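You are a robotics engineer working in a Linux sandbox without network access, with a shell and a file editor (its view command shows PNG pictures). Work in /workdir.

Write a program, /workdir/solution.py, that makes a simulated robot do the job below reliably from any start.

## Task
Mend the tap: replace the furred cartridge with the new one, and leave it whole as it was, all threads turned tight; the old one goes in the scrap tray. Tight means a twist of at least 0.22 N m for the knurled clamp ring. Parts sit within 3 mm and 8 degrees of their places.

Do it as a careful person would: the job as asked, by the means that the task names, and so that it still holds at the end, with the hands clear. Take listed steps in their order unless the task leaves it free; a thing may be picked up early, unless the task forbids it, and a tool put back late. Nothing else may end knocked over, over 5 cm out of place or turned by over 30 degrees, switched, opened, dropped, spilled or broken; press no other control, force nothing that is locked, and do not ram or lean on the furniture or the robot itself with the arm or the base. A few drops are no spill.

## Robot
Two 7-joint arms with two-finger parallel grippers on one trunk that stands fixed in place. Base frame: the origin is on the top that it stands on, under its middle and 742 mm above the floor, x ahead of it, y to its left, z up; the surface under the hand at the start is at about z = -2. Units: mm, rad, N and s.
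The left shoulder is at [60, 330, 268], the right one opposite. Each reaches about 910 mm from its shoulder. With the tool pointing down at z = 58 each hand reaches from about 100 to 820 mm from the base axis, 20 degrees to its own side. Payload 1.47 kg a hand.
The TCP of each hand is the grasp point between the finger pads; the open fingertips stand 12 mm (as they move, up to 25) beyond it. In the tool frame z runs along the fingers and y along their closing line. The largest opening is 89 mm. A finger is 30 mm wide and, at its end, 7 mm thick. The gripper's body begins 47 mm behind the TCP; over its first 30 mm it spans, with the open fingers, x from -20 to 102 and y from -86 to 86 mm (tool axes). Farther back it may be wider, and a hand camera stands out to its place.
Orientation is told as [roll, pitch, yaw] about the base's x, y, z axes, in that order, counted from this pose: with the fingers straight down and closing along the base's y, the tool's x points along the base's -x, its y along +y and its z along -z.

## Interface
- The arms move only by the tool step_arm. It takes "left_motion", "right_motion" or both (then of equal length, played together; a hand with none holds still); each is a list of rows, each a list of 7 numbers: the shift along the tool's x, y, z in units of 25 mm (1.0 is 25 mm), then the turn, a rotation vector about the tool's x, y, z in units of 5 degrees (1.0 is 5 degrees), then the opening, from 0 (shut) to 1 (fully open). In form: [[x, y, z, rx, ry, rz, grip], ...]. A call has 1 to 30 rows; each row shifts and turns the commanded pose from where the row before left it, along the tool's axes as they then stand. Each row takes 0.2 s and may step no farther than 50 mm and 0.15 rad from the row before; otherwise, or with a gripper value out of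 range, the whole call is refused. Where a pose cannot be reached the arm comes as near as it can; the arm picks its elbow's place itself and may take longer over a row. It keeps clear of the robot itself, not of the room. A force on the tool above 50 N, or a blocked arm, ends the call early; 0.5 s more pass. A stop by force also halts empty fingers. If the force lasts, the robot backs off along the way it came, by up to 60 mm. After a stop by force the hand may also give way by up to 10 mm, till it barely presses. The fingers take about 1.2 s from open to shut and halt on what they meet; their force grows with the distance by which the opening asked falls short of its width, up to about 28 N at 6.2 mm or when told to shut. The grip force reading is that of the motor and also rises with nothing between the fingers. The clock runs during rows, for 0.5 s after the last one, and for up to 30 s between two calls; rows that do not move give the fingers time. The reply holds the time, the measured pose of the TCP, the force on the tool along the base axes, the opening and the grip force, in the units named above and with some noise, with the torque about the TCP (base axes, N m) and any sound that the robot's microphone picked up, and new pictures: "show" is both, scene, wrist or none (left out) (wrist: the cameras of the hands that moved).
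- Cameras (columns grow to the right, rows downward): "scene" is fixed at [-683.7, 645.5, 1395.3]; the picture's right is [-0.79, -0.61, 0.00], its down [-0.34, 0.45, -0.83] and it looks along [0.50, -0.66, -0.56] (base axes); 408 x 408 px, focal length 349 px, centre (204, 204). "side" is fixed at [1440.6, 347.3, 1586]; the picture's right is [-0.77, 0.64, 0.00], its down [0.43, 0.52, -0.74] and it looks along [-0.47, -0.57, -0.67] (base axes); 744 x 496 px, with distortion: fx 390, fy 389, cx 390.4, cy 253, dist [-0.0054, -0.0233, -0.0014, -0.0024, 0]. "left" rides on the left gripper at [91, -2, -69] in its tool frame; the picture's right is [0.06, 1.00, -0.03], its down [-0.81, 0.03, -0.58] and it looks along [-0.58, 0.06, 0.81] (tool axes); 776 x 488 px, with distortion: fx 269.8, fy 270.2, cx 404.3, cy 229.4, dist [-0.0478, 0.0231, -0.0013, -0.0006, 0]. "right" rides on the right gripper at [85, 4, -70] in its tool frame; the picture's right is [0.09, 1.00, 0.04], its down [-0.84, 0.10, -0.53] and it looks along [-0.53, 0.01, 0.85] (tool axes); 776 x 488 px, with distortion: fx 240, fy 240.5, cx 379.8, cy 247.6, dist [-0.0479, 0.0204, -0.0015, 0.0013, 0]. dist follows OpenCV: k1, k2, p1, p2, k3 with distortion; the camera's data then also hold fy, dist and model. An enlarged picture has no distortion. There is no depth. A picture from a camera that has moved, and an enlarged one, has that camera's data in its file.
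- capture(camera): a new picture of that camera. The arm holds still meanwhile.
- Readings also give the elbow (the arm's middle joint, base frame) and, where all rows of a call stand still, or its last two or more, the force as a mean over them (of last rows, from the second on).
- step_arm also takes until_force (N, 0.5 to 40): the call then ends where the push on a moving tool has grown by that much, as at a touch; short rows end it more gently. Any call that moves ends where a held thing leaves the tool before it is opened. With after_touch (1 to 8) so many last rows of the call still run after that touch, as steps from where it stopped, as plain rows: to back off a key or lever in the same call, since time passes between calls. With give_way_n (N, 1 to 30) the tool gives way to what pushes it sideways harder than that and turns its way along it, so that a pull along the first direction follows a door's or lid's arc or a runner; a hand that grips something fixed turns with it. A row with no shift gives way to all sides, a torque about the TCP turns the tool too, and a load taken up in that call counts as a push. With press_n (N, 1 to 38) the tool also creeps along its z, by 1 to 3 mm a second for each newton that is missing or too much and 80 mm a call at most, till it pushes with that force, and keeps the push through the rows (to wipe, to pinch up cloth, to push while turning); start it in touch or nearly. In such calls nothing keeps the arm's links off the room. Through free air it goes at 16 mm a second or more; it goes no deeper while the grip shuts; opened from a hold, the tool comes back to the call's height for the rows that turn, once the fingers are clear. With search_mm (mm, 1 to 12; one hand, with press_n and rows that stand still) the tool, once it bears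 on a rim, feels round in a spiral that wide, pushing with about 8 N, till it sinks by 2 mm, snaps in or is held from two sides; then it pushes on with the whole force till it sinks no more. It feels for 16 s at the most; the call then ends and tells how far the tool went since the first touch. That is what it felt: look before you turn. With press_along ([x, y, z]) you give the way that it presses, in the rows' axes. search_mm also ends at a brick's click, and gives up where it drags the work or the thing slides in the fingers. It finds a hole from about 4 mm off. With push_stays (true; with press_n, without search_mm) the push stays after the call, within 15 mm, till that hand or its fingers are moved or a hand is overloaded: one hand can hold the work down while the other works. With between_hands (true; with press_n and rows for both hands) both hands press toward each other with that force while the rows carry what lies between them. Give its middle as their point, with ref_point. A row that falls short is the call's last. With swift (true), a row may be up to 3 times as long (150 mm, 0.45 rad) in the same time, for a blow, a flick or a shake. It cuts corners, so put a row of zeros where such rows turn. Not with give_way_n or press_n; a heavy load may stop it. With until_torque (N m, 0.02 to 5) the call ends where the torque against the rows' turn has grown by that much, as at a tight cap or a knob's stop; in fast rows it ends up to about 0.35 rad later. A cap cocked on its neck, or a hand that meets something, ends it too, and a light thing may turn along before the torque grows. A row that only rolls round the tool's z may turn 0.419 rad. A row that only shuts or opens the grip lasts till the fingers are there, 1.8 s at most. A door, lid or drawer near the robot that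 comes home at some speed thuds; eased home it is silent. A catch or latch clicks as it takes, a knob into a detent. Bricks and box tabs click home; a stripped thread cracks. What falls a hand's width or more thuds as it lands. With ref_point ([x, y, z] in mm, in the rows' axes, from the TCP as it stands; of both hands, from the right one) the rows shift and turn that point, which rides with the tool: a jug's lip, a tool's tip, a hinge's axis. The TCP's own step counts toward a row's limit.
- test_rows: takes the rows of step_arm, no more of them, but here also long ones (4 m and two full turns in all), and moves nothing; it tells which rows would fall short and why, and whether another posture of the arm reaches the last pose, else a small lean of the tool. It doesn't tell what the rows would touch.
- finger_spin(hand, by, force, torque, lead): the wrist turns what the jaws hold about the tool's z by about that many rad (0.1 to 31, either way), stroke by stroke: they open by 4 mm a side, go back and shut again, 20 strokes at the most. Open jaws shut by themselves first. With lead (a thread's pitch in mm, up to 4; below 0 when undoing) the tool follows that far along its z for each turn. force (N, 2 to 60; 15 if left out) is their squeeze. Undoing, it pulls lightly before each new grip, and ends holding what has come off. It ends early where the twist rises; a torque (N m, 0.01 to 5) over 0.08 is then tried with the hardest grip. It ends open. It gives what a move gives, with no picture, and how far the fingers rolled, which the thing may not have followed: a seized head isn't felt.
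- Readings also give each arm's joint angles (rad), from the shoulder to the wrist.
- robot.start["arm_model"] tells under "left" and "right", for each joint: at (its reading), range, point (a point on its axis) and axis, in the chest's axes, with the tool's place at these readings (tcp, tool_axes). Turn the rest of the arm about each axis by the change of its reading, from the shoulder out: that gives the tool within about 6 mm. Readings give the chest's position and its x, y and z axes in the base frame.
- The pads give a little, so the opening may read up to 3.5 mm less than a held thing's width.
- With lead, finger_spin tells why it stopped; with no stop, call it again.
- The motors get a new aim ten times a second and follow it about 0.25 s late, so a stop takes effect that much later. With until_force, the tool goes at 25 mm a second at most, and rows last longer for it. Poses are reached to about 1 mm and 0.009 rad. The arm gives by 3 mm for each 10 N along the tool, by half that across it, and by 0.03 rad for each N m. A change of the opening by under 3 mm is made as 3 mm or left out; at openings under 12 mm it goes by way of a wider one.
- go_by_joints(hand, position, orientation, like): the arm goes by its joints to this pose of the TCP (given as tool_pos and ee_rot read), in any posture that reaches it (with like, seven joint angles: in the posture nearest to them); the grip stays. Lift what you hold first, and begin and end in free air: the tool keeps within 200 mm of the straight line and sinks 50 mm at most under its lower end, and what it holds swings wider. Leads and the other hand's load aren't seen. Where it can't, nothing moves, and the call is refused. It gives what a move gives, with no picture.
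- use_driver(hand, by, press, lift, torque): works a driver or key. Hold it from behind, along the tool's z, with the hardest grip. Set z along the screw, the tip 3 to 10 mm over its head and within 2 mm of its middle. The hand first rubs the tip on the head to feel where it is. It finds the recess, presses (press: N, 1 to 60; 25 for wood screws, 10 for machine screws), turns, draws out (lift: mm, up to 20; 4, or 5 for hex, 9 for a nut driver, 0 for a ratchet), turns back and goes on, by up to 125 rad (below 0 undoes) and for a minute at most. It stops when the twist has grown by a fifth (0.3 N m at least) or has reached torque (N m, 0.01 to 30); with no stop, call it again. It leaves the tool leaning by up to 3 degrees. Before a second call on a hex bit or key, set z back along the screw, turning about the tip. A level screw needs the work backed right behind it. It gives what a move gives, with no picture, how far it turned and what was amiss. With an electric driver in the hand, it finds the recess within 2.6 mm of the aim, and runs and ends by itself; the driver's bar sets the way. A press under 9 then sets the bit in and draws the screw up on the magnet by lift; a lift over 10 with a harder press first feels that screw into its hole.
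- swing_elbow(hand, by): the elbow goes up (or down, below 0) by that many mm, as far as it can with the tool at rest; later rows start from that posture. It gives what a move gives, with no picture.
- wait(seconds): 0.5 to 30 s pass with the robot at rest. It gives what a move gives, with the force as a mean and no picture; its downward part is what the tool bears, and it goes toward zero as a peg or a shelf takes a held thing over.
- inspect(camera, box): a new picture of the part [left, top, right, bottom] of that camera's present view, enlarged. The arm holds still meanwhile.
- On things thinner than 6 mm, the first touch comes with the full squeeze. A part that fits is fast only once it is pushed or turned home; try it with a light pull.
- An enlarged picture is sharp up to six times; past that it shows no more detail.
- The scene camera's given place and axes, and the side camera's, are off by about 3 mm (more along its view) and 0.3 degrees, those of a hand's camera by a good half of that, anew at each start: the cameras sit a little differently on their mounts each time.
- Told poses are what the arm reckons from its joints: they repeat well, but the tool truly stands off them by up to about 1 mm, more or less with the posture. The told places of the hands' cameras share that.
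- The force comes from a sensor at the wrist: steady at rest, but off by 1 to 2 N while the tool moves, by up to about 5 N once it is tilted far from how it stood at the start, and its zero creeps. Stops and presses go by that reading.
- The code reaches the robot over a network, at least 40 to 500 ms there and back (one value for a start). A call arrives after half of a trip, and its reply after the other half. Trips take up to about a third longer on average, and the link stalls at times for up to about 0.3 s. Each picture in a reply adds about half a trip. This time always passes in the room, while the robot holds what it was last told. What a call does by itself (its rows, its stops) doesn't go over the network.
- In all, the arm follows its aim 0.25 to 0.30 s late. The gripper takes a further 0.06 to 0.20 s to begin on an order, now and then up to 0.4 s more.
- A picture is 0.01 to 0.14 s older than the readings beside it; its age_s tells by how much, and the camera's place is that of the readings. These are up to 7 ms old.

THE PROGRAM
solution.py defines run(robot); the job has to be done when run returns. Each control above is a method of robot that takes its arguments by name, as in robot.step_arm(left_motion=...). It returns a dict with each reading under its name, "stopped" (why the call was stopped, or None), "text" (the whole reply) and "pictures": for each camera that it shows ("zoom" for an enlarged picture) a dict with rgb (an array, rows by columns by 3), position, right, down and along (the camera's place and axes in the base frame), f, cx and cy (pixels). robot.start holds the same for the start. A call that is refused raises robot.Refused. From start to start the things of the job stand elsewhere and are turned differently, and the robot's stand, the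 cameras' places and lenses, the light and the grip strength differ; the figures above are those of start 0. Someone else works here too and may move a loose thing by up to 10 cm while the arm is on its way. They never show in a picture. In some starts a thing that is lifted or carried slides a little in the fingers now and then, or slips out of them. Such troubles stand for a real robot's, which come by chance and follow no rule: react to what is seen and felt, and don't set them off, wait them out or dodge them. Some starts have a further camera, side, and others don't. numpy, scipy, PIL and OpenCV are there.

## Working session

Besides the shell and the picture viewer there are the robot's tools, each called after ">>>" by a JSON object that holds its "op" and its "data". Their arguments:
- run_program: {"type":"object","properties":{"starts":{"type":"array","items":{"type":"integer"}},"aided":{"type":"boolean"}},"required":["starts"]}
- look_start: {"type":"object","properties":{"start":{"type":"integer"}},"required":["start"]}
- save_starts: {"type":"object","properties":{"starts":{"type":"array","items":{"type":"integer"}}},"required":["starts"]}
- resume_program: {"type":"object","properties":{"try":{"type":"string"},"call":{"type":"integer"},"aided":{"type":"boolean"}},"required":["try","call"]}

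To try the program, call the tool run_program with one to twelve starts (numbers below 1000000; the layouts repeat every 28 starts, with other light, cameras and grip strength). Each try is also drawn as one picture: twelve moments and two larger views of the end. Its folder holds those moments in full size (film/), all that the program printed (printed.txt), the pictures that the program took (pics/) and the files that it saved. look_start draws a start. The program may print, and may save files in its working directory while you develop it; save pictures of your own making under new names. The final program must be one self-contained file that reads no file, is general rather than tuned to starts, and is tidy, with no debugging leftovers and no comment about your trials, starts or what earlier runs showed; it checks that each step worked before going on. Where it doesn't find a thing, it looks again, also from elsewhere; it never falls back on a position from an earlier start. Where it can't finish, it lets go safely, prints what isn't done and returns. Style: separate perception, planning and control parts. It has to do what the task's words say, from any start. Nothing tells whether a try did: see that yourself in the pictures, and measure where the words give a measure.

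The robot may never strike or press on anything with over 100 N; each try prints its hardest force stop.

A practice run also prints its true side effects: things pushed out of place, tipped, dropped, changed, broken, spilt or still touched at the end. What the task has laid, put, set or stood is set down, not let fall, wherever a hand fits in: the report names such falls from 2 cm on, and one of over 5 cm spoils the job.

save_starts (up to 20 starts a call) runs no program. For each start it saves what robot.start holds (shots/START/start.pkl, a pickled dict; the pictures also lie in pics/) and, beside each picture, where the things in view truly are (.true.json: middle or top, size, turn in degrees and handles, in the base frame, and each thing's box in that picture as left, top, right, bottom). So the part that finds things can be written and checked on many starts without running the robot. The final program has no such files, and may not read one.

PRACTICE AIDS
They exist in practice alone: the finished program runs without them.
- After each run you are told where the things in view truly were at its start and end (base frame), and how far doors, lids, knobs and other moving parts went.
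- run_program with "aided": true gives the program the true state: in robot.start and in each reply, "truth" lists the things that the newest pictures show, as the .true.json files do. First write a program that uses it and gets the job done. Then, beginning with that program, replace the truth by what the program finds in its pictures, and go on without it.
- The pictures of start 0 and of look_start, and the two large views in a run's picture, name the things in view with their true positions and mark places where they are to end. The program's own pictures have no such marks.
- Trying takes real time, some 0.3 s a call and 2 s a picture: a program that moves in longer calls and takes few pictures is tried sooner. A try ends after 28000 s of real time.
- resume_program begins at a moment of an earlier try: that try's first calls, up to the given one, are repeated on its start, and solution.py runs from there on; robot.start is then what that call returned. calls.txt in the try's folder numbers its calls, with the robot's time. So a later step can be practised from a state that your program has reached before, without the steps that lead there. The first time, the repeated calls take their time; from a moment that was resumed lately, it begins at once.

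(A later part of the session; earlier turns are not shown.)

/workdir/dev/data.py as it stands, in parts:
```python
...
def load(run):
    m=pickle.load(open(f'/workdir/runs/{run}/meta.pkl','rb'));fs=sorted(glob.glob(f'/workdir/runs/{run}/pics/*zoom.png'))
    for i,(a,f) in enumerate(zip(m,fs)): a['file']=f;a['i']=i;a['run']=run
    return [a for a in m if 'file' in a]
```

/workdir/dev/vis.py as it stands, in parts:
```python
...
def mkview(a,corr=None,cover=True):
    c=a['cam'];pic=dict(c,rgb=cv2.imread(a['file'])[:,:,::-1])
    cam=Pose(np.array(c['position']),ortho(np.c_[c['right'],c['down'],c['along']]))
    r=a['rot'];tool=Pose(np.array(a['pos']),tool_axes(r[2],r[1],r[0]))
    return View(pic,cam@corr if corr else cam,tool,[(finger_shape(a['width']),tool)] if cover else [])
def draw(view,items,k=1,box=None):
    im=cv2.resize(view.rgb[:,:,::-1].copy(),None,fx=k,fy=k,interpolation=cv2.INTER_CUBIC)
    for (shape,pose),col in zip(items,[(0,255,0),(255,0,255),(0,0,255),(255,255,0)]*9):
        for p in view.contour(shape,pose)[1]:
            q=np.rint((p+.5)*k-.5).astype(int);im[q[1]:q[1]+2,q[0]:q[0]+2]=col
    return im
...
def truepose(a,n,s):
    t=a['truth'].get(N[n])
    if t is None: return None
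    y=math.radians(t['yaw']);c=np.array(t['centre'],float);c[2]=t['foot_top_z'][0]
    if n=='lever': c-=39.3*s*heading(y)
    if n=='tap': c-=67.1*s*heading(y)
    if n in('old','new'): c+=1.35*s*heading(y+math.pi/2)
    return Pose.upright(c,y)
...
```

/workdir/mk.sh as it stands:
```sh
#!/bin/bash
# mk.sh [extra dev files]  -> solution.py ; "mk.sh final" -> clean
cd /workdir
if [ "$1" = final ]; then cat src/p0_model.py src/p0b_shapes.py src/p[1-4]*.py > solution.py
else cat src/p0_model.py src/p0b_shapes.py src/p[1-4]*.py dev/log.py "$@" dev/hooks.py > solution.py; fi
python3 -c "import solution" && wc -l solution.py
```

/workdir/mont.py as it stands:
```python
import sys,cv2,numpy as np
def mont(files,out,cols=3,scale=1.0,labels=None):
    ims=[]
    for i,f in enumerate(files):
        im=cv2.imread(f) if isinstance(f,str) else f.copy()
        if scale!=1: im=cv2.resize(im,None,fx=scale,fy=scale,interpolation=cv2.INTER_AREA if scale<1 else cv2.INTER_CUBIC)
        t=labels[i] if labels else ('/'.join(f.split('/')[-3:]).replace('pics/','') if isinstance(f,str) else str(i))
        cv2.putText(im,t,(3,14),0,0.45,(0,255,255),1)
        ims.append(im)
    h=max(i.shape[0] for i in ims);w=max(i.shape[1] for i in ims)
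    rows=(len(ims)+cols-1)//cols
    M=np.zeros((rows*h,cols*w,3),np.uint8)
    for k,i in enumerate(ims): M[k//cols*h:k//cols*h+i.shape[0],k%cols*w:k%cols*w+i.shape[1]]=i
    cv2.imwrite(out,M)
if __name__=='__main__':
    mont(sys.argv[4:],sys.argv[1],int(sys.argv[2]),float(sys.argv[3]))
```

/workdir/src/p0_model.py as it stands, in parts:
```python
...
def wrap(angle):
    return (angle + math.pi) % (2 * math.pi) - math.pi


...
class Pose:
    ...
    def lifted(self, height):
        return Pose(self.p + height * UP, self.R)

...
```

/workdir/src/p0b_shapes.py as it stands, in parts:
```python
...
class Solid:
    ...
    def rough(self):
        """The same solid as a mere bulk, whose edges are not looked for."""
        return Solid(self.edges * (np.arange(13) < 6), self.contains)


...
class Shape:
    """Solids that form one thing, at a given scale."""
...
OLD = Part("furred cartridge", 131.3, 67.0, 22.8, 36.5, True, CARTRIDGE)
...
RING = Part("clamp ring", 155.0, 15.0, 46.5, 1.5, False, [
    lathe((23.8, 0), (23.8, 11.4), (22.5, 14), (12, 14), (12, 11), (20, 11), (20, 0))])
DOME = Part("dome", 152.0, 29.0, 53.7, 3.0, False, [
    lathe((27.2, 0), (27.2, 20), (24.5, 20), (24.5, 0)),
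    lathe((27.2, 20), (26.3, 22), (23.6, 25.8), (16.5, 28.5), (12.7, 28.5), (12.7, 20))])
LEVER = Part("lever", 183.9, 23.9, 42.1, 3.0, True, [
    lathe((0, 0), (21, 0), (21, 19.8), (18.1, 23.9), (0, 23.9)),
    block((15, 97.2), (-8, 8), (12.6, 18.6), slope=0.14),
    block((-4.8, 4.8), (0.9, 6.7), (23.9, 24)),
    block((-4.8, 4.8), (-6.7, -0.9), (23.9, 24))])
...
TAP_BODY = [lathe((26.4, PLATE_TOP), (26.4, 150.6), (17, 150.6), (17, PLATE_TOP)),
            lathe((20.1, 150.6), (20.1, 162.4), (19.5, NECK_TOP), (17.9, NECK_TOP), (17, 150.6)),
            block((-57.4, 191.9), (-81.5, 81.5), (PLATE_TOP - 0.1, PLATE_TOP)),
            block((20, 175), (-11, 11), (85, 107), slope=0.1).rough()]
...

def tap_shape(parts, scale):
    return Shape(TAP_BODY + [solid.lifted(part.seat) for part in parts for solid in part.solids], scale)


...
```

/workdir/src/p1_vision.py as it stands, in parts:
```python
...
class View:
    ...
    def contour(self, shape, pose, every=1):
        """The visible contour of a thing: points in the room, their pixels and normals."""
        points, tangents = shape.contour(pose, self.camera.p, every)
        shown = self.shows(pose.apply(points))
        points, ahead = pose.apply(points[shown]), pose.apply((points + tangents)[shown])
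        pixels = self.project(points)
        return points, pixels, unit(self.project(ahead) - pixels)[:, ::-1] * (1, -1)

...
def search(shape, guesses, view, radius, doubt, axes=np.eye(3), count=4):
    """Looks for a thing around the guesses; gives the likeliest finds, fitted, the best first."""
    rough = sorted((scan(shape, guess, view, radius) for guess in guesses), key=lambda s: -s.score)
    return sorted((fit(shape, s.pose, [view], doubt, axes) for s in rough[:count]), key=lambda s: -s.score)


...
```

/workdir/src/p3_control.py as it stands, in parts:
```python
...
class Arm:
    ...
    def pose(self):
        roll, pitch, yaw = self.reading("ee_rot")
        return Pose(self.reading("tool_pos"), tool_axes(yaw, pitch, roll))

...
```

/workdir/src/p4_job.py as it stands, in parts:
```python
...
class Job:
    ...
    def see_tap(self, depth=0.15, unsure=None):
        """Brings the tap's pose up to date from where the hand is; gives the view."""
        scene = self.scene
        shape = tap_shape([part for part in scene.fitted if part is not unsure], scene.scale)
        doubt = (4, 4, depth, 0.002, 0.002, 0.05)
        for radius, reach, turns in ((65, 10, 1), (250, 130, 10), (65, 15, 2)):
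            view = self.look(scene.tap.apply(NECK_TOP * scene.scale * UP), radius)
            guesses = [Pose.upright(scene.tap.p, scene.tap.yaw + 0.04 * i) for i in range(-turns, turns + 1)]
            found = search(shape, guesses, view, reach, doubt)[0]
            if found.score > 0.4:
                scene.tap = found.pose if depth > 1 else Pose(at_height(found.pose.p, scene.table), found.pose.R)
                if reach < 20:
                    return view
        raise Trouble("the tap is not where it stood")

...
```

```bash
cd /workdir && cat dev/log.py dev/hooks.py dev/data.py dev/vis.py; ls runs/019_start0; cat runs/019_start0/printed.txt | tail -20
```

```text
class Spy:
    """Development only: logs calls, keeps camera data and truth."""
    def __init__(s,robot):
        import pickle
        s.r=robot;s.start=robot.start;s.Refused=robot.Refused;s.n=0;s.meta=[];s.tag='';s.read=dict(robot.start);s.truth={};s.f=open('log.txt','w')
        s.take(robot.start);s.t0=__import__('time').time()
    def take(s,r):
        s.seen={}
        for t in r.get('truth',[]) or []:
            s.seen[t['name']+(' top' if 'top' in t else '')]=t
        s.truth.update(s.seen)
    def note(s,*a):
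        print('#',*a,file=s.f,flush=True)
    def __getattr__(s,name):
        def call(**k):
            import pickle
            r=getattr(s.r,name)(**k);s.n+=1
            if name=='inspect':
                s.take(r);h=k['camera'];p=r['pictures']['zoom']
                s.meta.append(dict(n=s.n,tag=s.tag,hand=h,pos=s.read.get(h+'_tool_pos'),rot=s.read.get(h+'_ee_rot'),width=s.read.get(h+'_width'),truth=s.seen,cam={a:b for a,b in p.items() if a!='rgb'}))
                pickle.dump(s.meta,open('meta.pkl','wb'))
                print(s.n,'PIC',len(s.meta)-1,h,s.tag,'rt',int(__import__('time').time()-s.t0),file=s.f,flush=True)
            elif name=='test_rows':
                print(s.n,'test',r['text'][:160],file=s.f,flush=True)
            elif 'clock' in r:
                s.read.update(r)
                h=k.get('hand') or ('left' if 'left_motion' in k else 'right')
                o={a:b for a,b in k.items() if not a.endswith('motion') and a!='hand'}
                ex=[l for l in r['text'].split('\n') if not l.startswith(('left_','right_','clock','chest')) and 'joints allow' not in l and 'so far' not in l]
                if 'leant' in r['text']: print('LEANT',s.n,ex)
                e=np.degrees(r[h+'_ee_rot']).round(1).tolist()
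                print(s.n,r['clock'],h[0],name if name!='step_arm' else len(k[h+'_motion']),r[h+'_tool_pos'],e,'F',r[h+'_ft_force'],'T',r[h+'_torque'],'w',r[h+'_width'],r[h+'_gripper_force'],'el',int(r[h+'_elbow'][2]),o or '',' | '.join(ex)[:300],file=s.f,flush=True)
            return r
        return call

_run=run
def run(robot):
    import time,traceback,pickle,builtins
    t0=time.time();spy=Spy(robot);G=globals();depth=[0];J=[None]
    NM={LEVER:'tap lever',DOME:'tap dome',RING:'knurled clamp ring',OLD:'furred cartridge',NEW:'new cartridge',None:'mixer tap'}
    def say(*a): builtins.print(f'[{spy.n}]',*a);spy.note('PRINT',*a)
    G['print']=lambda *a,**k: builtins.print(*a,**k) if k else say(*a)
    def err(part,pose):
        t=spy.seen.get(NM[part]);s=J[0].scene.scale
        if pose is None: return 'None'
        if not t: return f'at {pose.p.round(1)} yaw {math.degrees(pose.yaw):.1f} tilt {math.degrees(pose.tilt):.1f}'
        c={LEVER:(39.3,0,16.95),DOME:(0,0,14.5),RING:(0,0,7.5),None:(67.1,0,82.65)}.get(part,(0,-1.35,33.65))
        e=(pose.apply(np.array(c)*s)-t['centre']).round(1).tolist()
        return f"err {e} yaw {math.degrees(wrap(pose.yaw-math.radians(t['yaw'])))*(part is None or part.keyed):.1f} tilt {math.degrees(pose.tilt):.1f}/{t['tilt']}"
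    def spied(f):
        def g(*a,**k):
            r=f(*a,**k);spy.note('  search',[round(float(x.score),2) for x in r[:4]]);return r
        return g
    G['search']=spied(search)
    def hook(name):
        f=getattr(Job,name)
        def g(self,*a,**k):
            J[0]=self;part=next((x for x in a if isinstance(x,Part)),None);old=spy.tag;spy.tag=name+' '+((part or self.held).name if part or self.held else '')
            if not name.startswith('see_'): spy.note('>',spy.tag,*[f'{x.hand} {x.strain:.2f}' for x in a if isinstance(x,Grasp)])
            try: r=f(self,*a,**k)
            finally: tag=spy.tag;spy.tag=old
            sc=self.scene
            if name in('see_tap','measure_tap','survey'): spy.note('<',name,err(None,sc.tap),'s %.3f'%sc.scale)
            if name=='measure_tap':
                c=self.arm.correction;spy.note('corr',c.p.round(2),(Rotation.from_matrix(c.R).as_rotvec()*1e3).round(1));say(self.fitter,'s %.3f'%sc.scale,'z %.1f'%sc.table)
                pickle.dump(dict(hand=self.fitter,p=c.p,R=c.R,s=sc.scale,z=sc.table,top=sc.top),open('cal.pkl','wb'))
            if name in('see_on_tap','see_loose'): spy.note('<',tag,err(part,r))
            if name=='see_held': spy.note('<',tag,err(self.held,self.arm.pose@self.hold),'hold',(self.hold.p-sc.grasp(self.held).inverse().p).round(1))
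            if name=='close_on': spy.note('<',tag,err(part,a[1]))
            if name=='press_top': spy.note('<',tag,'gap %.1f'%(r-sc.seat(part).p[2]-part.top*sc.scale),self.arm.heard)
            if name=='enter': spy.note('<',tag,'over seat %.1f'%(self.arm.p[2]-r),self.arm.force.round(1))
            return r
        setattr(Job,name,g)
    for n in 'survey measure_tap see_tap see_on_tap see_held see_loose see_tray find close_on pick fetch set_down park draw_off pull unscrew scrap in_tray enter push_on screw_on press_top let_go right_up hand_over'.split():
        if hasattr(Job,n): hook(n)
    try: (G.get('dev_run') or _run)(spy)
    except Exception: say(traceback.format_exc()[-900:])
    say('real',int(time.time()-t0),'cpu',int(time.process_time()))
import pickle,glob,cv2,numpy as np
def load(run):
    m=pickle.load(open(f'/workdir/runs/{run}/meta.pkl','rb'));fs=sorted(glob.glob(f'/workdir/runs/{run}/pics/*zoom.png'))
    for i,(a,f) in enumerate(zip(m,fs)): a['file']=f;a['i']=i;a['run']=run
    return [a for a in m if 'file' in a]
import sys,pickle,glob,cv2,numpy as np,math,json
sys.path[:0]=['/workdir','/workdir/dev']
from data import load
from mont import mont
for f in sorted(glob.glob('/workdir/src/p[012]*.py')): exec(compile(open(f).read(),f,'exec'))
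def ortho(R):
    u,_,v=np.linalg.svd(R);return u@v
def mkview(a,corr=None,cover=True):
    c=a['cam'];pic=dict(c,rgb=cv2.imread(a['file'])[:,:,::-1])
    cam=Pose(np.array(c['position']),ortho(np.c_[c['right'],c['down'],c['along']]))
    r=a['rot'];tool=Pose(np.array(a['pos']),tool_axes(r[2],r[1],r[0]))
    return View(pic,cam@corr if corr else cam,tool,[(finger_shape(a['width']),tool)] if cover else [])
def draw(view,items,k=1,box=None):
    im=cv2.resize(view.rgb[:,:,::-1].copy(),None,fx=k,fy=k,interpolation=cv2.INTER_CUBIC)
    for (shape,pose),col in zip(items,[(0,255,0),(255,0,255),(0,0,255),(255,255,0)]*9):
        for p in view.contour(shape,pose)[1]:
            q=np.rint((p+.5)*k-.5).astype(int);im[q[1]:q[1]+2,q[0]:q[0]+2]=col
    return im
N=dict(lever='tap lever',dome='tap dome',ring='knurled clamp ring',old='furred cartridge',new='new cartridge',tap='mixer tap')
def truepose(a,n,s):
    t=a['truth'].get(N[n])
    if t is None: return None
    y=math.radians(t['yaw']);c=np.array(t['centre'],float);c[2]=t['foot_top_z'][0]
    if n=='lever': c-=39.3*s*heading(y)
    if n=='tap': c-=67.1*s*heading(y)
    if n in('old','new'): c+=1.35*s*heading(y+math.pi/2)
    return Pose.upright(c,y)
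def runscale(m):
    t=[a['truth']['mixer tap'] for a in m if 'mixer tap' in a['truth']][0]
    return t['size'][0]/250,t['foot_top_z'][0]
cal.pkl
calls.txt
film
film.png
log.txt
meta.pkl
pics
printed.txt
solution.py
[48] right s 1.006 z -3.2
[53] Trying again: the tap is not where it stood
[60] Trying again: the tap is not where it stood
[67] Trying again: the tap is not where it stood
[74] Trying again: the tap is not where it stood
[81] Trying again: the tap is not where it stood
[88] Stopped: the tap is not where it stood. Not done: take the lever off; take the dome off; take the clamp ring off; put the furred cartridge in the scrap tray; fit the new cartridge; fit the clamp ring; fit the dome; fit the lever.
[91] real 139 cpu 34
```

```bash
cd /workdir && cut -c1-220 runs/019_start0/log.txt | sed -n 1,100p; cat mont.py
```

```text
# > survey 
1 5.6 r 25 [330.0, -419.6, 520.0] [0.2, 11.6, 179.8] F [-0.4, 0.1, 0.2] T [-0.03, -0.04, 0.0] w 88.8 0.0 el 534  
2 6.9 r swing_elbow [329.9, -419.8, 520.2] [0.2, 11.6, 179.9] F [-0.3, 0.1, -0.2] T [-0.01, -0.06, 0.02] w 88.8 0.0 el 539 {'by': 150} right hand out of reach, approached as far as the arm can: row 1
3 12.5 l 25 [329.9, 419.9, 519.7] [0.2, 11.2, 179.9] F [0.1, -0.1, 0.1] T [0.02, 0.02, 0.0] w 88.8 0.1 el 540  
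4 13.4 l swing_elbow [329.8, 420.0, 519.6] [0.1, 11.2, 179.8] F [0.1, -0.2, 0.1] T [0.04, 0.02, 0.01] w 88.8 0.1 el 540 {'by': 150} left hand out of reach, approached as far as the arm can: row 1
5 14.2 l 1 [329.7, 419.9, 519.7] [-0.2, 11.7, -179.8] F [0.0, 0.1, 0.0] T [-0.02, 0.01, -0.01] w 88.8 0.0 el 539  
6 PIC 0 left survey  rt 9
7 16.2 l 6 [440.0, 249.1, 520.5] [0.0, 17.1, 179.7] F [0.3, -0.1, 0.0] T [0.01, 0.06, 0.01] w 88.8 0.0 el 558  
8 PIC 1 left survey  rt 11
9 18.1 l 6 [330.4, 79.9, 520.3] [0.1, 11.4, -179.7] F [-0.1, -0.1, -0.1] T [0.0, 0.01, -0.01] w 88.8 0.1 el 556  
10 PIC 2 left survey  rt 12
11 22.0 l 16 [330.6, 661.2, 429.3] [0.0, -0.2, -129.2] F [0.1, -0.1, 0.4] T [0.02, 0.0, 0.01] w 88.8 0.1 el 564  
12 22.8 r 1 [329.7, -419.9, 520.3] [-0.2, 11.3, 179.8] F [-0.4, -0.2, 0.1] T [0.03, -0.07, 0.01] w 88.8 0.0 el 541  
13 PIC 3 right survey  rt 16
14 24.7 r 6 [439.9, -249.6, 519.5] [0.2, 17.0, -179.7] F [-0.6, -0.1, 0.5] T [0.01, -0.07, 0.01] w 88.8 0.2 el 557  
15 PIC 4 right survey  rt 17
16 26.7 r 6 [328.4, -80.0, 520.3] [-0.2, 12.0, -180.0] F [0.0, 0.0, 0.0] T [0.0, -0.01, 0.0] w 88.8 0.0 el 549  
17 PIC 5 right survey  rt 19
# < survey err [-2.1, -2.6, -3.5] yaw -0.1 tilt 0.0/0 s 1.007
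# > measure_tap 
18 test every row is in reach
19 40.5 r 13 [265.7, -166.2, 352.7] [-0.1, -0.4, -141.6] F [0.0, -0.1, -0.3] T [0.02, 0.0, -0.01] w 88.8 0.0 el 509  
20 PIC 6 right see_tap  rt 45
#   search [0.72, 0.72, 0.72]
# < see_tap err [0.7, -2.9, -2.0] yaw 0.1 tilt 0.3/0 s 1.007
21 44.3 r 11 [270.5, -164.8, 355.5] [0.0, -0.1, 138.0] F [-0.2, 0.2, -0.6] T [-0.03, -0.03, 0.0] w 88.8 0.0 el 476  
22 45.3 r wait [270.5, -164.9, 355.5] [0.0, -0.1, 138.2] F [-0.1, 0.3, -0.5] T [-0.04, -0.01, 0.0] w 88.8 0.0 el 476 {'seconds': 0.5} 
23 PIC 7 right see_tap  rt 50
#   search [0.71, 0.71, 0.71]
# < see_tap err [-2.7, -2.5, -2.3] yaw 0.0 tilt 0.1/0 s 1.007
24 47.5 r 3 [265.9, -166.0, 263.9] [0.1, -0.2, 137.7] F [-0.3, 0.2, 0.2] T [-0.03, -0.04, 0.01] w 88.8 0.2 el 454  
25 48.5 r wait [266.0, -166.1, 264.4] [0.0, -0.2, 137.7] F [-0.2, 0.1, -0.2] T [-0.02, -0.02, 0.0] w 88.8 0.0 el 453 {'seconds': 0.5} 
26 PIC 8 right see_tap  rt 53
#   search [0.69, 0.68, 0.68]
# < see_tap err [-2.3, -2.6, -2.4] yaw -0.0 tilt 0.1/0 s 1.007
27 52.2 r 11 [266.4, -166.1, 264.2] [0.2, 0.1, -141.8] F [-0.3, 0.1, -0.1] T [-0.02, -0.04, 0.0] w 88.8 0.2 el 495  
28 53.3 r wait [266.4, -166.2, 264.4] [0.2, 0.1, -142.0] F [-0.1, 0.3, 0.2] T [-0.05, -0.01, 0.0] w 88.8 0.0 el 495 {'seconds': 0.5} 
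29 PIC 9 right see_tap  rt 57
#   search [0.68, 0.68, 0.68]
# < see_tap err [0.9, -2.7, -1.7] yaw 0.1 tilt 0.3/0 s 1.007
30 55.4 r 3 [270.4, -165.2, 355.1] [0.2, 0.2, -142.0] F [-0.6, 0.2, -0.3] T [-0.04, -0.08, 0.0] w 88.8 0.1 el 508  
31 56.4 r wait [270.1, -165.0, 354.9] [0.2, 0.1, -142.0] F [-0.5, 0.2, -0.3] T [-0.03, -0.07, 0.0] w 88.8 0.1 el 508 {'seconds': 0.5} 
32 PIC 10 right see_tap  rt 60
#   search [0.73, 0.73, 0.73]
# < see_tap err [0.6, -2.9, -2.0] yaw 0.1 tilt 0.3/0 s 1.007
33 60.1 r 11 [270.2, -164.8, 354.4] [0.0, 0.0, -61.4] F [0.0, 0.1, 0.3] T [-0.02, 0.02, 0.0] w 88.8 0.0 el 522  
34 61.2 r wait [270.1, -164.7, 354.5] [0.0, 0.0, -61.6] F [0.0, 0.0, 0.0] T [0.0, 0.01, 0.0] w 88.8 0.1 el 522 {'seconds': 0.5} 
35 PIC 11 right see_tap  rt 65
#   search [0.78, 0.78, 0.78]
# < see_tap err [1.5, 0.3, -2.0] yaw -0.3 tilt 0.2/0 s 1.007
36 63.3 r 3 [270.2, -161.9, 264.6] [-0.1, 0.0, -61.6] F [0.5, 0.2, 0.0] T [-0.03, 0.07, 0.0] w 88.8 0.1 el 517  
37 64.4 r wait [270.3, -162.1, 264.7] [0.0, 0.0, -61.6] F [0.1, -0.1, -0.7] T [0.01, 0.02, 0.01] w 88.8 0.0 el 517 {'seconds': 0.5} 
38 PIC 12 right see_tap  rt 68
#   search [0.68, 0.68, 0.68]
# < see_tap err [1.7, 0.6, -1.8] yaw -0.2 tilt 0.3/0 s 1.007
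# > press_top lever
39 66.1 r 1 [270.3, -162.1, 264.6] [0.0, 0.0, -61.6] F [0.4, 0.2, -0.4] T [-0.03, 0.06, 0.01] w 88.8 0.0 el 517  
40 68.5 r 3 [270.3, -162.1, 264.5] [0.0, 0.0, -61.6] F [0.0, 0.0, -0.2] T [0.01, 0.0, 0.01] w 0.0 22.4 el 517  
41 69.7 r 3 [269.7, -161.7, 243.1] [0.0, 0.0, -61.5] F [0.1, 0.2, 0.1] T [-0.03, 0.02, 0.0] w 0.0 22.8 el 519  
42 70.9 r 3 [269.8, -161.8, 243.1] [0.0, 0.0, -61.6] F [0.0, 0.0, 0.0] T [0.0, 0.02, 0.0] w 0.0 23.0 el 519  
43 73.3 r 15 [270.4, -162.6, 230.1] [0.0, 0.0, -61.6] F [-0.2, -0.1, 0.1] T [0.01, -0.03, 0.0] w 0.0 21.6 el 519 {'until_force': 3.0} stopped in row 9 (right hand): the force on the tool changed by as much as was asked; 
44 74.5 r 3 [270.5, -162.6, 230.1] [0.0, 0.0, -61.6] F [-1.0, -0.6, 2.3] T [0.0, -0.01, -0.01] w 0.0 22.0 el 519  
45 75.7 r 3 [270.5, -162.6, 230.1] [0.0, 0.0, -61.6] F [-1.0, -0.4, 2.4] T [-0.03, 0.0, -0.01] w 0.0 21.7 el 519  
46 76.9 r 3 [270.5, -162.6, 230.0] [0.0, 0.0, -61.6] F [-1.8, -1.3, 4.4] T [-0.04, 0.02, -0.01] w 0.0 21.7 el 519  
47 78.1 r 3 [269.8, -162.2, 280.2] [0.1, 0.0, -61.6] F [0.2, -0.1, -0.3] T [0.01, 0.02, 0.0] w 0.0 22.6 el 518  
48 80.3 r 3 [269.9, -162.1, 280.7] [0.0, 0.0, -61.6] F [0.0, 0.1, -0.3] T [-0.02, -0.01, 0.0] w 69.9 0.0 el 518  
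# < press_top lever gap 1.8 
# < measure_tap err [-0.7, -0.5, -0.1] yaw -0.2 tilt 0.0/0 s 1.006
# corr [-2.85  1.6  -1.23] [3.8 0.2 1.7]
# PRINT right s 1.006 z -3.2
# > draw_off lever
49 test every row is in reach
50 82.7 r 8 [267.8, -163.6, 278.5] [0.0, -0.1, -98.6] F [-0.3, -0.1, 0.0] T [0.02, -0.03, 0.0] w 64.0 0.0 el 512  
51 PIC 13 right see_tap  rt 84
#   search [0.28, 0.28, 0.28]
52 PIC 14 right see_tap  rt 85
#   search [0.34, 0.22, 0.22, 0.21]
53 PIC 15 right see_tap  rt 88
#   search [0.3, 0.3, 0.16, 0.15]
# PRINT Trying again: the tap is not where it stood
# > let_go 
54 87.2 r 3 [267.8, -163.6, 278.6] [0.0, -0.1, -98.5] F [-0.3, 0.1, -0.1] T [-0.01, -0.03, 0.0] w 86.1 0.1 el 512  
55 88.4 r 3 [268.2, -163.3, 329.2] [0.0, 0.0, -98.5] F [-0.4, 0.2, 0.0] T [-0.03, -0.05, 0.0] w 86.1 0.1 el 514  
# > draw_off lever
56 test every row is in reach
57 90.4 r 4 [267.5, -163.4, 277.7] [-0.1, -0.1, -98.0] F [-0.2, -0.3, -0.1] T [0.06, -0.01, -0.01] w 64.0 0.2 el 511  
58 PIC 16 right see_tap  rt 93
#   search [0.29, 0.29, 0.29]
59 PIC 17 right see_tap  rt 94
#   search [0.34, 0.34, 0.34, 0.19]
60 PIC 18 right see_tap  rt 97
#   search [0.3, 0.3, 0.16, 0.12]
# PRINT Trying again: the tap is not where it stood
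# > let_go 
61 94.9 r 3 [267.5, -163.5, 277.9] [0.0, -0.1, -98.0] F [0.1, -0.2, 0.0] T [0.03, 0.02, 0.0] w 86.1 0.0 el 511  
62 96.1 r 3 [268.1, -164.2, 327.8] [-0.1, 0.0, -98.0] F [0.0, 0.2, -0.5] T [-0.01, -0.01, -0.01] w 86.1 0.0 el 515  
# > draw_off lever
63 test every row is in reach
64 98.3 r 4 [267.5, -163.0, 278.7] [-0.1, -0.1, -98.0] F [0.1, 0.2, 0.0] T [-0.01, 0.04, 0.0] w 64.0 0.0 el 512  
65 PIC 19 right see_tap  rt 101
import sys,cv2,numpy as np
def mont(files,out,cols=3,scale=1.0,labels=None):
    ims=[]
    for i,f in enumerate(files):
        im=cv2.imread(f) if isinstance(f,str) else f.copy()
        if scale!=1: im=cv2.resize(im,None,fx=scale,fy=scale,interpolation=cv2.INTER_AREA if scale<1 else cv2.INTER_CUBIC)
        t=labels[i] if labels else ('/'.join(f.split('/')[-3:]).replace('pics/','') if isinstance(f,str) else str(i))
        cv2.putText(im,t,(3,14),0,0.45,(0,255,255),1)
        ims.append(im)
    h=max(i.shape[0] for i in ims);w=max(i.shape[1] for i in ims)
    rows=(len(ims)+cols-1)//cols
    M=np.zeros((rows*h,cols*w,3),np.uint8)
    for k,i in enumerate(ims): M[k//cols*h:k//cols*h+i.shape[0],k%cols*w:k%cols*w+i.shape[1]]=i
    cv2.imwrite(out,M)
if __name__=='__main__':
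    mont(sys.argv[4:],sys.argv[1],int(sys.argv[2]),float(sys.argv[3]))
```

```bash
cd /workdir && cat > dev/t6.py <<'E'
from vis import *
ims=[]
for run in ['019_start0','019_start3','019_start5','019_start22']:
    m=load(run);cal=pickle.load(open(f'runs/{run}/cal.pkl','rb'));corr=Pose(cal['p'],cal['R']);s=cal['s']
    a=m[13];v=mkview(a,corr);tp=truepose(a,'tap',s)
    out=[]
    for shape in [tap_shape([OLD,RING,DOME,LEVER],s),tap_shape([OLD,RING,DOME],s),Shape(tap_shape([OLD,RING,DOME],s).solids+[x.lifted(LEVER.seat).rough() for x in LEVER.solids],s)]:
        f=search(shape,[tp],v,10,(4,4,.15,.002,.002,.05))[0]
        out.append((round(f.score,2),(f.pose.p-tp.p).round(1),round(math.degrees(wrap(f.pose.yaw-tp.yaw)),1),len(v.contour(shape,tp)[0])))
    print(run,out)
    ims.append(draw(v,[(shape,f.pose)]))
mont(ims,'m.png',2,0.8)
E
python3 dev/t6.py
```

```text
019_start0 [(np.float64(0.68), array([-0.7, -0.3, -0.5]), -0.2, 344), (np.float64(0.27), array([-0.6,  0.1, -0.2]), -0.1, 413), (np.float64(0.58), array([-0.6,  0.2, -0.2]), -0.1, 175)]
019_start3 [(np.float64(0.78), array([ 0.2,  0.1, -0.2]), -0.1, 335), (np.float64(0.27), array([ 0.2, -0. , -0. ]), -0.2, 393), (np.float64(0.62), array([ 0.2,  0. , -0. ]), -0.2, 155)]
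019_start5 [(np.float64(0.74), array([ 0.1, -1. ,  0.5]), 0.4, 344), (np.float64(0.28), array([ 0.2, -0.8,  0.2]), 0.4, 406), (np.float64(0.59), array([ 0.1, -0.8,  0.3]), 0.4, 181)]
019_start22 [(np.float64(0.73), array([-0.3, -1.1, -0.3]), 0.9, 315), (np.float64(0.24), array([-0.2, -1.1, -0.1]), 0.6, 387), (np.float64(0.58), array([-0.2, -1.1, -0.1]), 0.6, 142)]
```

View /workdir/m.png

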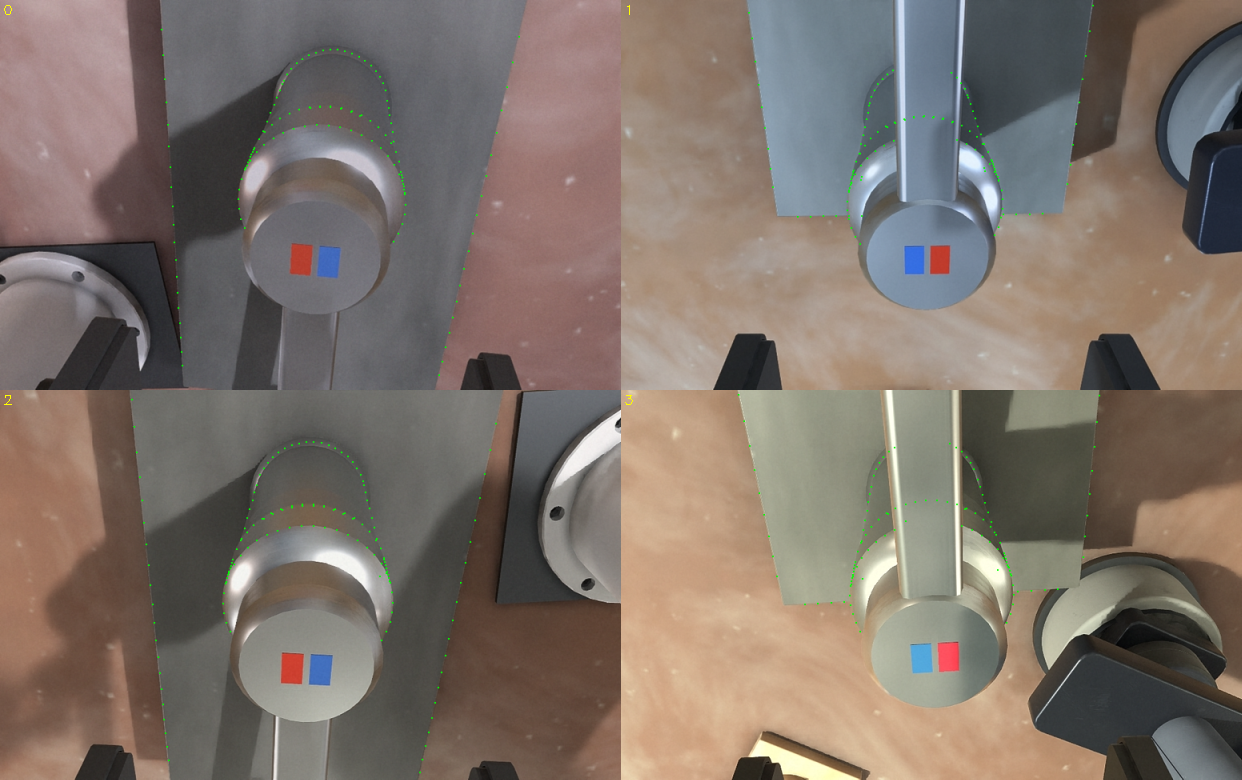

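```bash
cd /workdir && python3 - <<'E'
import re
def sub(f,a,b):
    s=open(f).read();assert s.count(a)==1,(f,a,s.count(a));open(f,'w').write(s.replace(a,b))
sub('src/p0b_shapes.py','''def tap_shape(parts, scale):
    return Shape(TAP_BODY + [solid.lifted(part.seat) for part in parts for solid in part.solids], scale)
''','''def tap_shape(parts, scale, unsure=None):
    """The tap with these parts on it; the unsure one only hides what is behind it."""
    return Shape(TAP_BODY + [(solid.rough() if part is unsure else solid).lifted(part.seat)
                             for part in parts for solid in part.solids], scale)
''')
sub('src/p4_job.py','tap_shape([part for part in scene.fitted if part is not unsure], scene.scale)','tap_shape(scene.fitted, scene.scale, unsure)')
E
cat > dev/sub.py <<'E'
def sub(f,a,b):
    f='/workdir/src/'+{'0':'p0_model.py','s':'p0b_shapes.py','1':'p1_vision.py','2':'p2_plan.py','3':'p3_control.py','4':'p4_job.py'}[f] if len(f)==1 else f
    s=open(f).read();assert s.count(a)==1,(f,a,s.count(a));open(f,'w').write(s.replace(a,b))
E
./mk.sh
```

```text
1549 solution.py
```

>>> {"op": "run_program", "data": {"starts": [0,3,5,22], "aided": true}}

```text
start 0: the program ran to its end; ended at 1211 s after 772 calls; force stops 0; side effects: none; picture: runs/020_start0/film.png
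truly, at the start (base frame, mm): mixer tap middle [259.0, -230.0, 80.0], turned -98.0 degrees; new cartridge middle [193.0, 71.0, 43.0], turned 38.0 degrees; tap dome middle [268.0, -163.0, 164.0], turned -98.0 degrees; tap lever middle [263.0, -202.0, 198.0], turned -98.0 degrees; scrap tray top [194.0, 239.0, 2.0], turned -90.0 degrees; tap leaflet middle [626.0, -249.0, 130.0], turned -91.0 degrees
truly, at the end (base frame, mm): mixer tap middle [259.0, -227.0, 80.0], turned -98.0 degrees; new cartridge middle [267.0, -160.0, 163.0], turned -99.0 degrees; knurled clamp ring middle [268.0, -161.0, 160.0], turned 13.0 degrees; tap dome middle [268.0, -161.0, 164.0], turned -28.0 degrees; tap lever middle [399.0, -41.0, 15.0], turned -67.0 degrees; scrap tray top [194.0, 239.0, 2.0], turned -90.0 degrees
[48] right s 1.001 z -2.2
[281] Trying again: the clamp ring has moved
[418] Trying again: stopped in row 3 (right hand): the held thing left the tool; the commanded pose is now the measured one
[488] Trying again: stopped in row 3 (right hand): the held thing left the tool; the commanded pose is now the measured one
[557] Trying again: stopped in row 3 (right hand): the held thing left the tool; the commanded pose is now the measured one
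[630] Trying again: stopped in row 3 (right hand): the held thing left the tool; the commanded pose is now the measured one
[698] Trying again: stopped in row 3 (right hand): the held thing left the tool; the commanded pose is now the measured one
[769] Stopped: stopped in row 3 (right hand): the held thing left the tool; the commanded pose is now the measured one. Not done: fit the dome; fit the lever.
[772] real 1224 cpu 54

start 3: the program ran to its end; ended at 767 s after 360 calls; force stops 0; side effects: none; picture: runs/020_start3/film.png
truly, at the start (base frame, mm): mixer tap middle [188.0, -104.0, 76.0], turned -96.0 degrees; new cartridge middle [254.0, 242.0, 40.0], turned -55.0 degrees; tap dome middle [195.0, -39.0, 157.0], turned -96.0 degrees; tap lever middle [191.0, -77.0, 190.0], turned -96.0 degrees; scrap tray top [253.0, 400.0, 0.0], turned -90.0 degrees; tap leaflet middle [649.0, -122.0, 129.0], turned -84.0 degrees; cartridge stand middle [255.0, 243.0, 5.0], turned -86.0 degrees
truly, at the end (base frame, mm): mixer tap middle [188.0, -103.0, 76.0], turned -96.0 degrees; new cartridge middle [254.0, 242.0, 40.0], turned -55.0 degrees; tap dome middle [195.0, -38.0, 157.0], turned -96.0 degrees; tap lever middle [289.0, -34.0, 49.0], turned 128.0 degrees; furred cartridge middle [194.0, -38.0, 156.0], turned -96.0 degrees; scrap tray top [253.0, 400.0, 0.0], turned -90.0 degrees
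[50] left s 0.972 z -4.8
[72] Trying again: the part left the fingers
[129] Trying again: the lever was not found
[186] Trying again: the lever was not found
[243] Trying again: the lever was not found
[300] Trying again: the lever was not found
[357] Stopped: the lever was not found. Not done: take the lever off; take the dome off; take the clamp ring off; put the furred cartridge in the scrap tray; fit the new cartridge; fit the clamp ring; fit the dome; fit the lever.
[360] real 786 cpu 275

start 5: the program ran to its end; ended at 900 s after 469 calls; force stops 0; side effects: none; picture: runs/020_start5/film.png
truly, at the start (base frame, mm): mixer tap middle [268.0, 369.0, 82.0], turned 83.0 degrees; new cartridge middle [250.0, 32.0, 43.0], turned -65.0 degrees; tap dome middle [259.0, 299.0, 170.0], turned 83.0 degrees; tap lever middle [264.0, 339.0, 206.0], turned 83.0 degrees; scrap tray top [198.0, -159.0, 0.0], turned 88.0 degrees
truly, at the end (base frame, mm): mixer tap middle [267.0, 368.0, 82.0], turned 83.0 degrees; new cartridge middle [260.0, 298.0, 169.0], turned 82.0 degrees; tap dome middle [259.0, 298.0, 170.0], turned 74.0 degrees; tap lever middle [264.0, 338.0, 206.0], turned 82.0 degrees; furred cartridge middle [203.0, -159.0, 35.0], turned 30.0 degrees; scrap tray top [198.0, -159.0, 0.0], turned 88.0 degrees
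[49] left s 1.049 z -3.8
[468] The tap is mended.
[469] real 875 cpu 39

start 22: the program ran to its end; ended at 868 s after 509 calls; force stops 0; side effects: none; picture: runs/020_start22/film.png
truly, at the start (base frame, mm): mixer tap middle [197.0, -104.0, 75.0], turned -62.0 degrees; new cartridge middle [152.0, 235.0, 38.0], turned 164.0 degrees; tap dome middle [166.0, -46.0, 158.0], turned -62.0 degrees; tap lever middle [184.0, -80.0, 192.0], turned -62.0 degrees; scrap tray top [216.0, 461.0, -3.0], turned -59.0 degrees; tap leaflet middle [597.0, -68.0, 126.0], turned -92.0 degrees; cartridge stand middle [152.0, 233.0, 3.0], turned -95.0 degrees
truly, at the end (base frame, mm): mixer tap middle [195.0, -101.0, 75.0], turned -62.0 degrees; new cartridge middle [162.0, -43.0, 157.0], turned -58.0 degrees; tap dome middle [164.0, -42.0, 158.0], turned -18.0 degrees; tap lever middle [183.0, -76.0, 193.0], turned -61.0 degrees; furred cartridge middle [209.0, 494.0, 31.0], turned 61.0 degrees; scrap tray top [216.0, 461.0, -2.0], turned -59.0 degrees
[49] left s 0.990 z -6.2
[171] Trying again: the part left the fingers
[508] The tap is mended.
[509] real 859 cpu 45
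```

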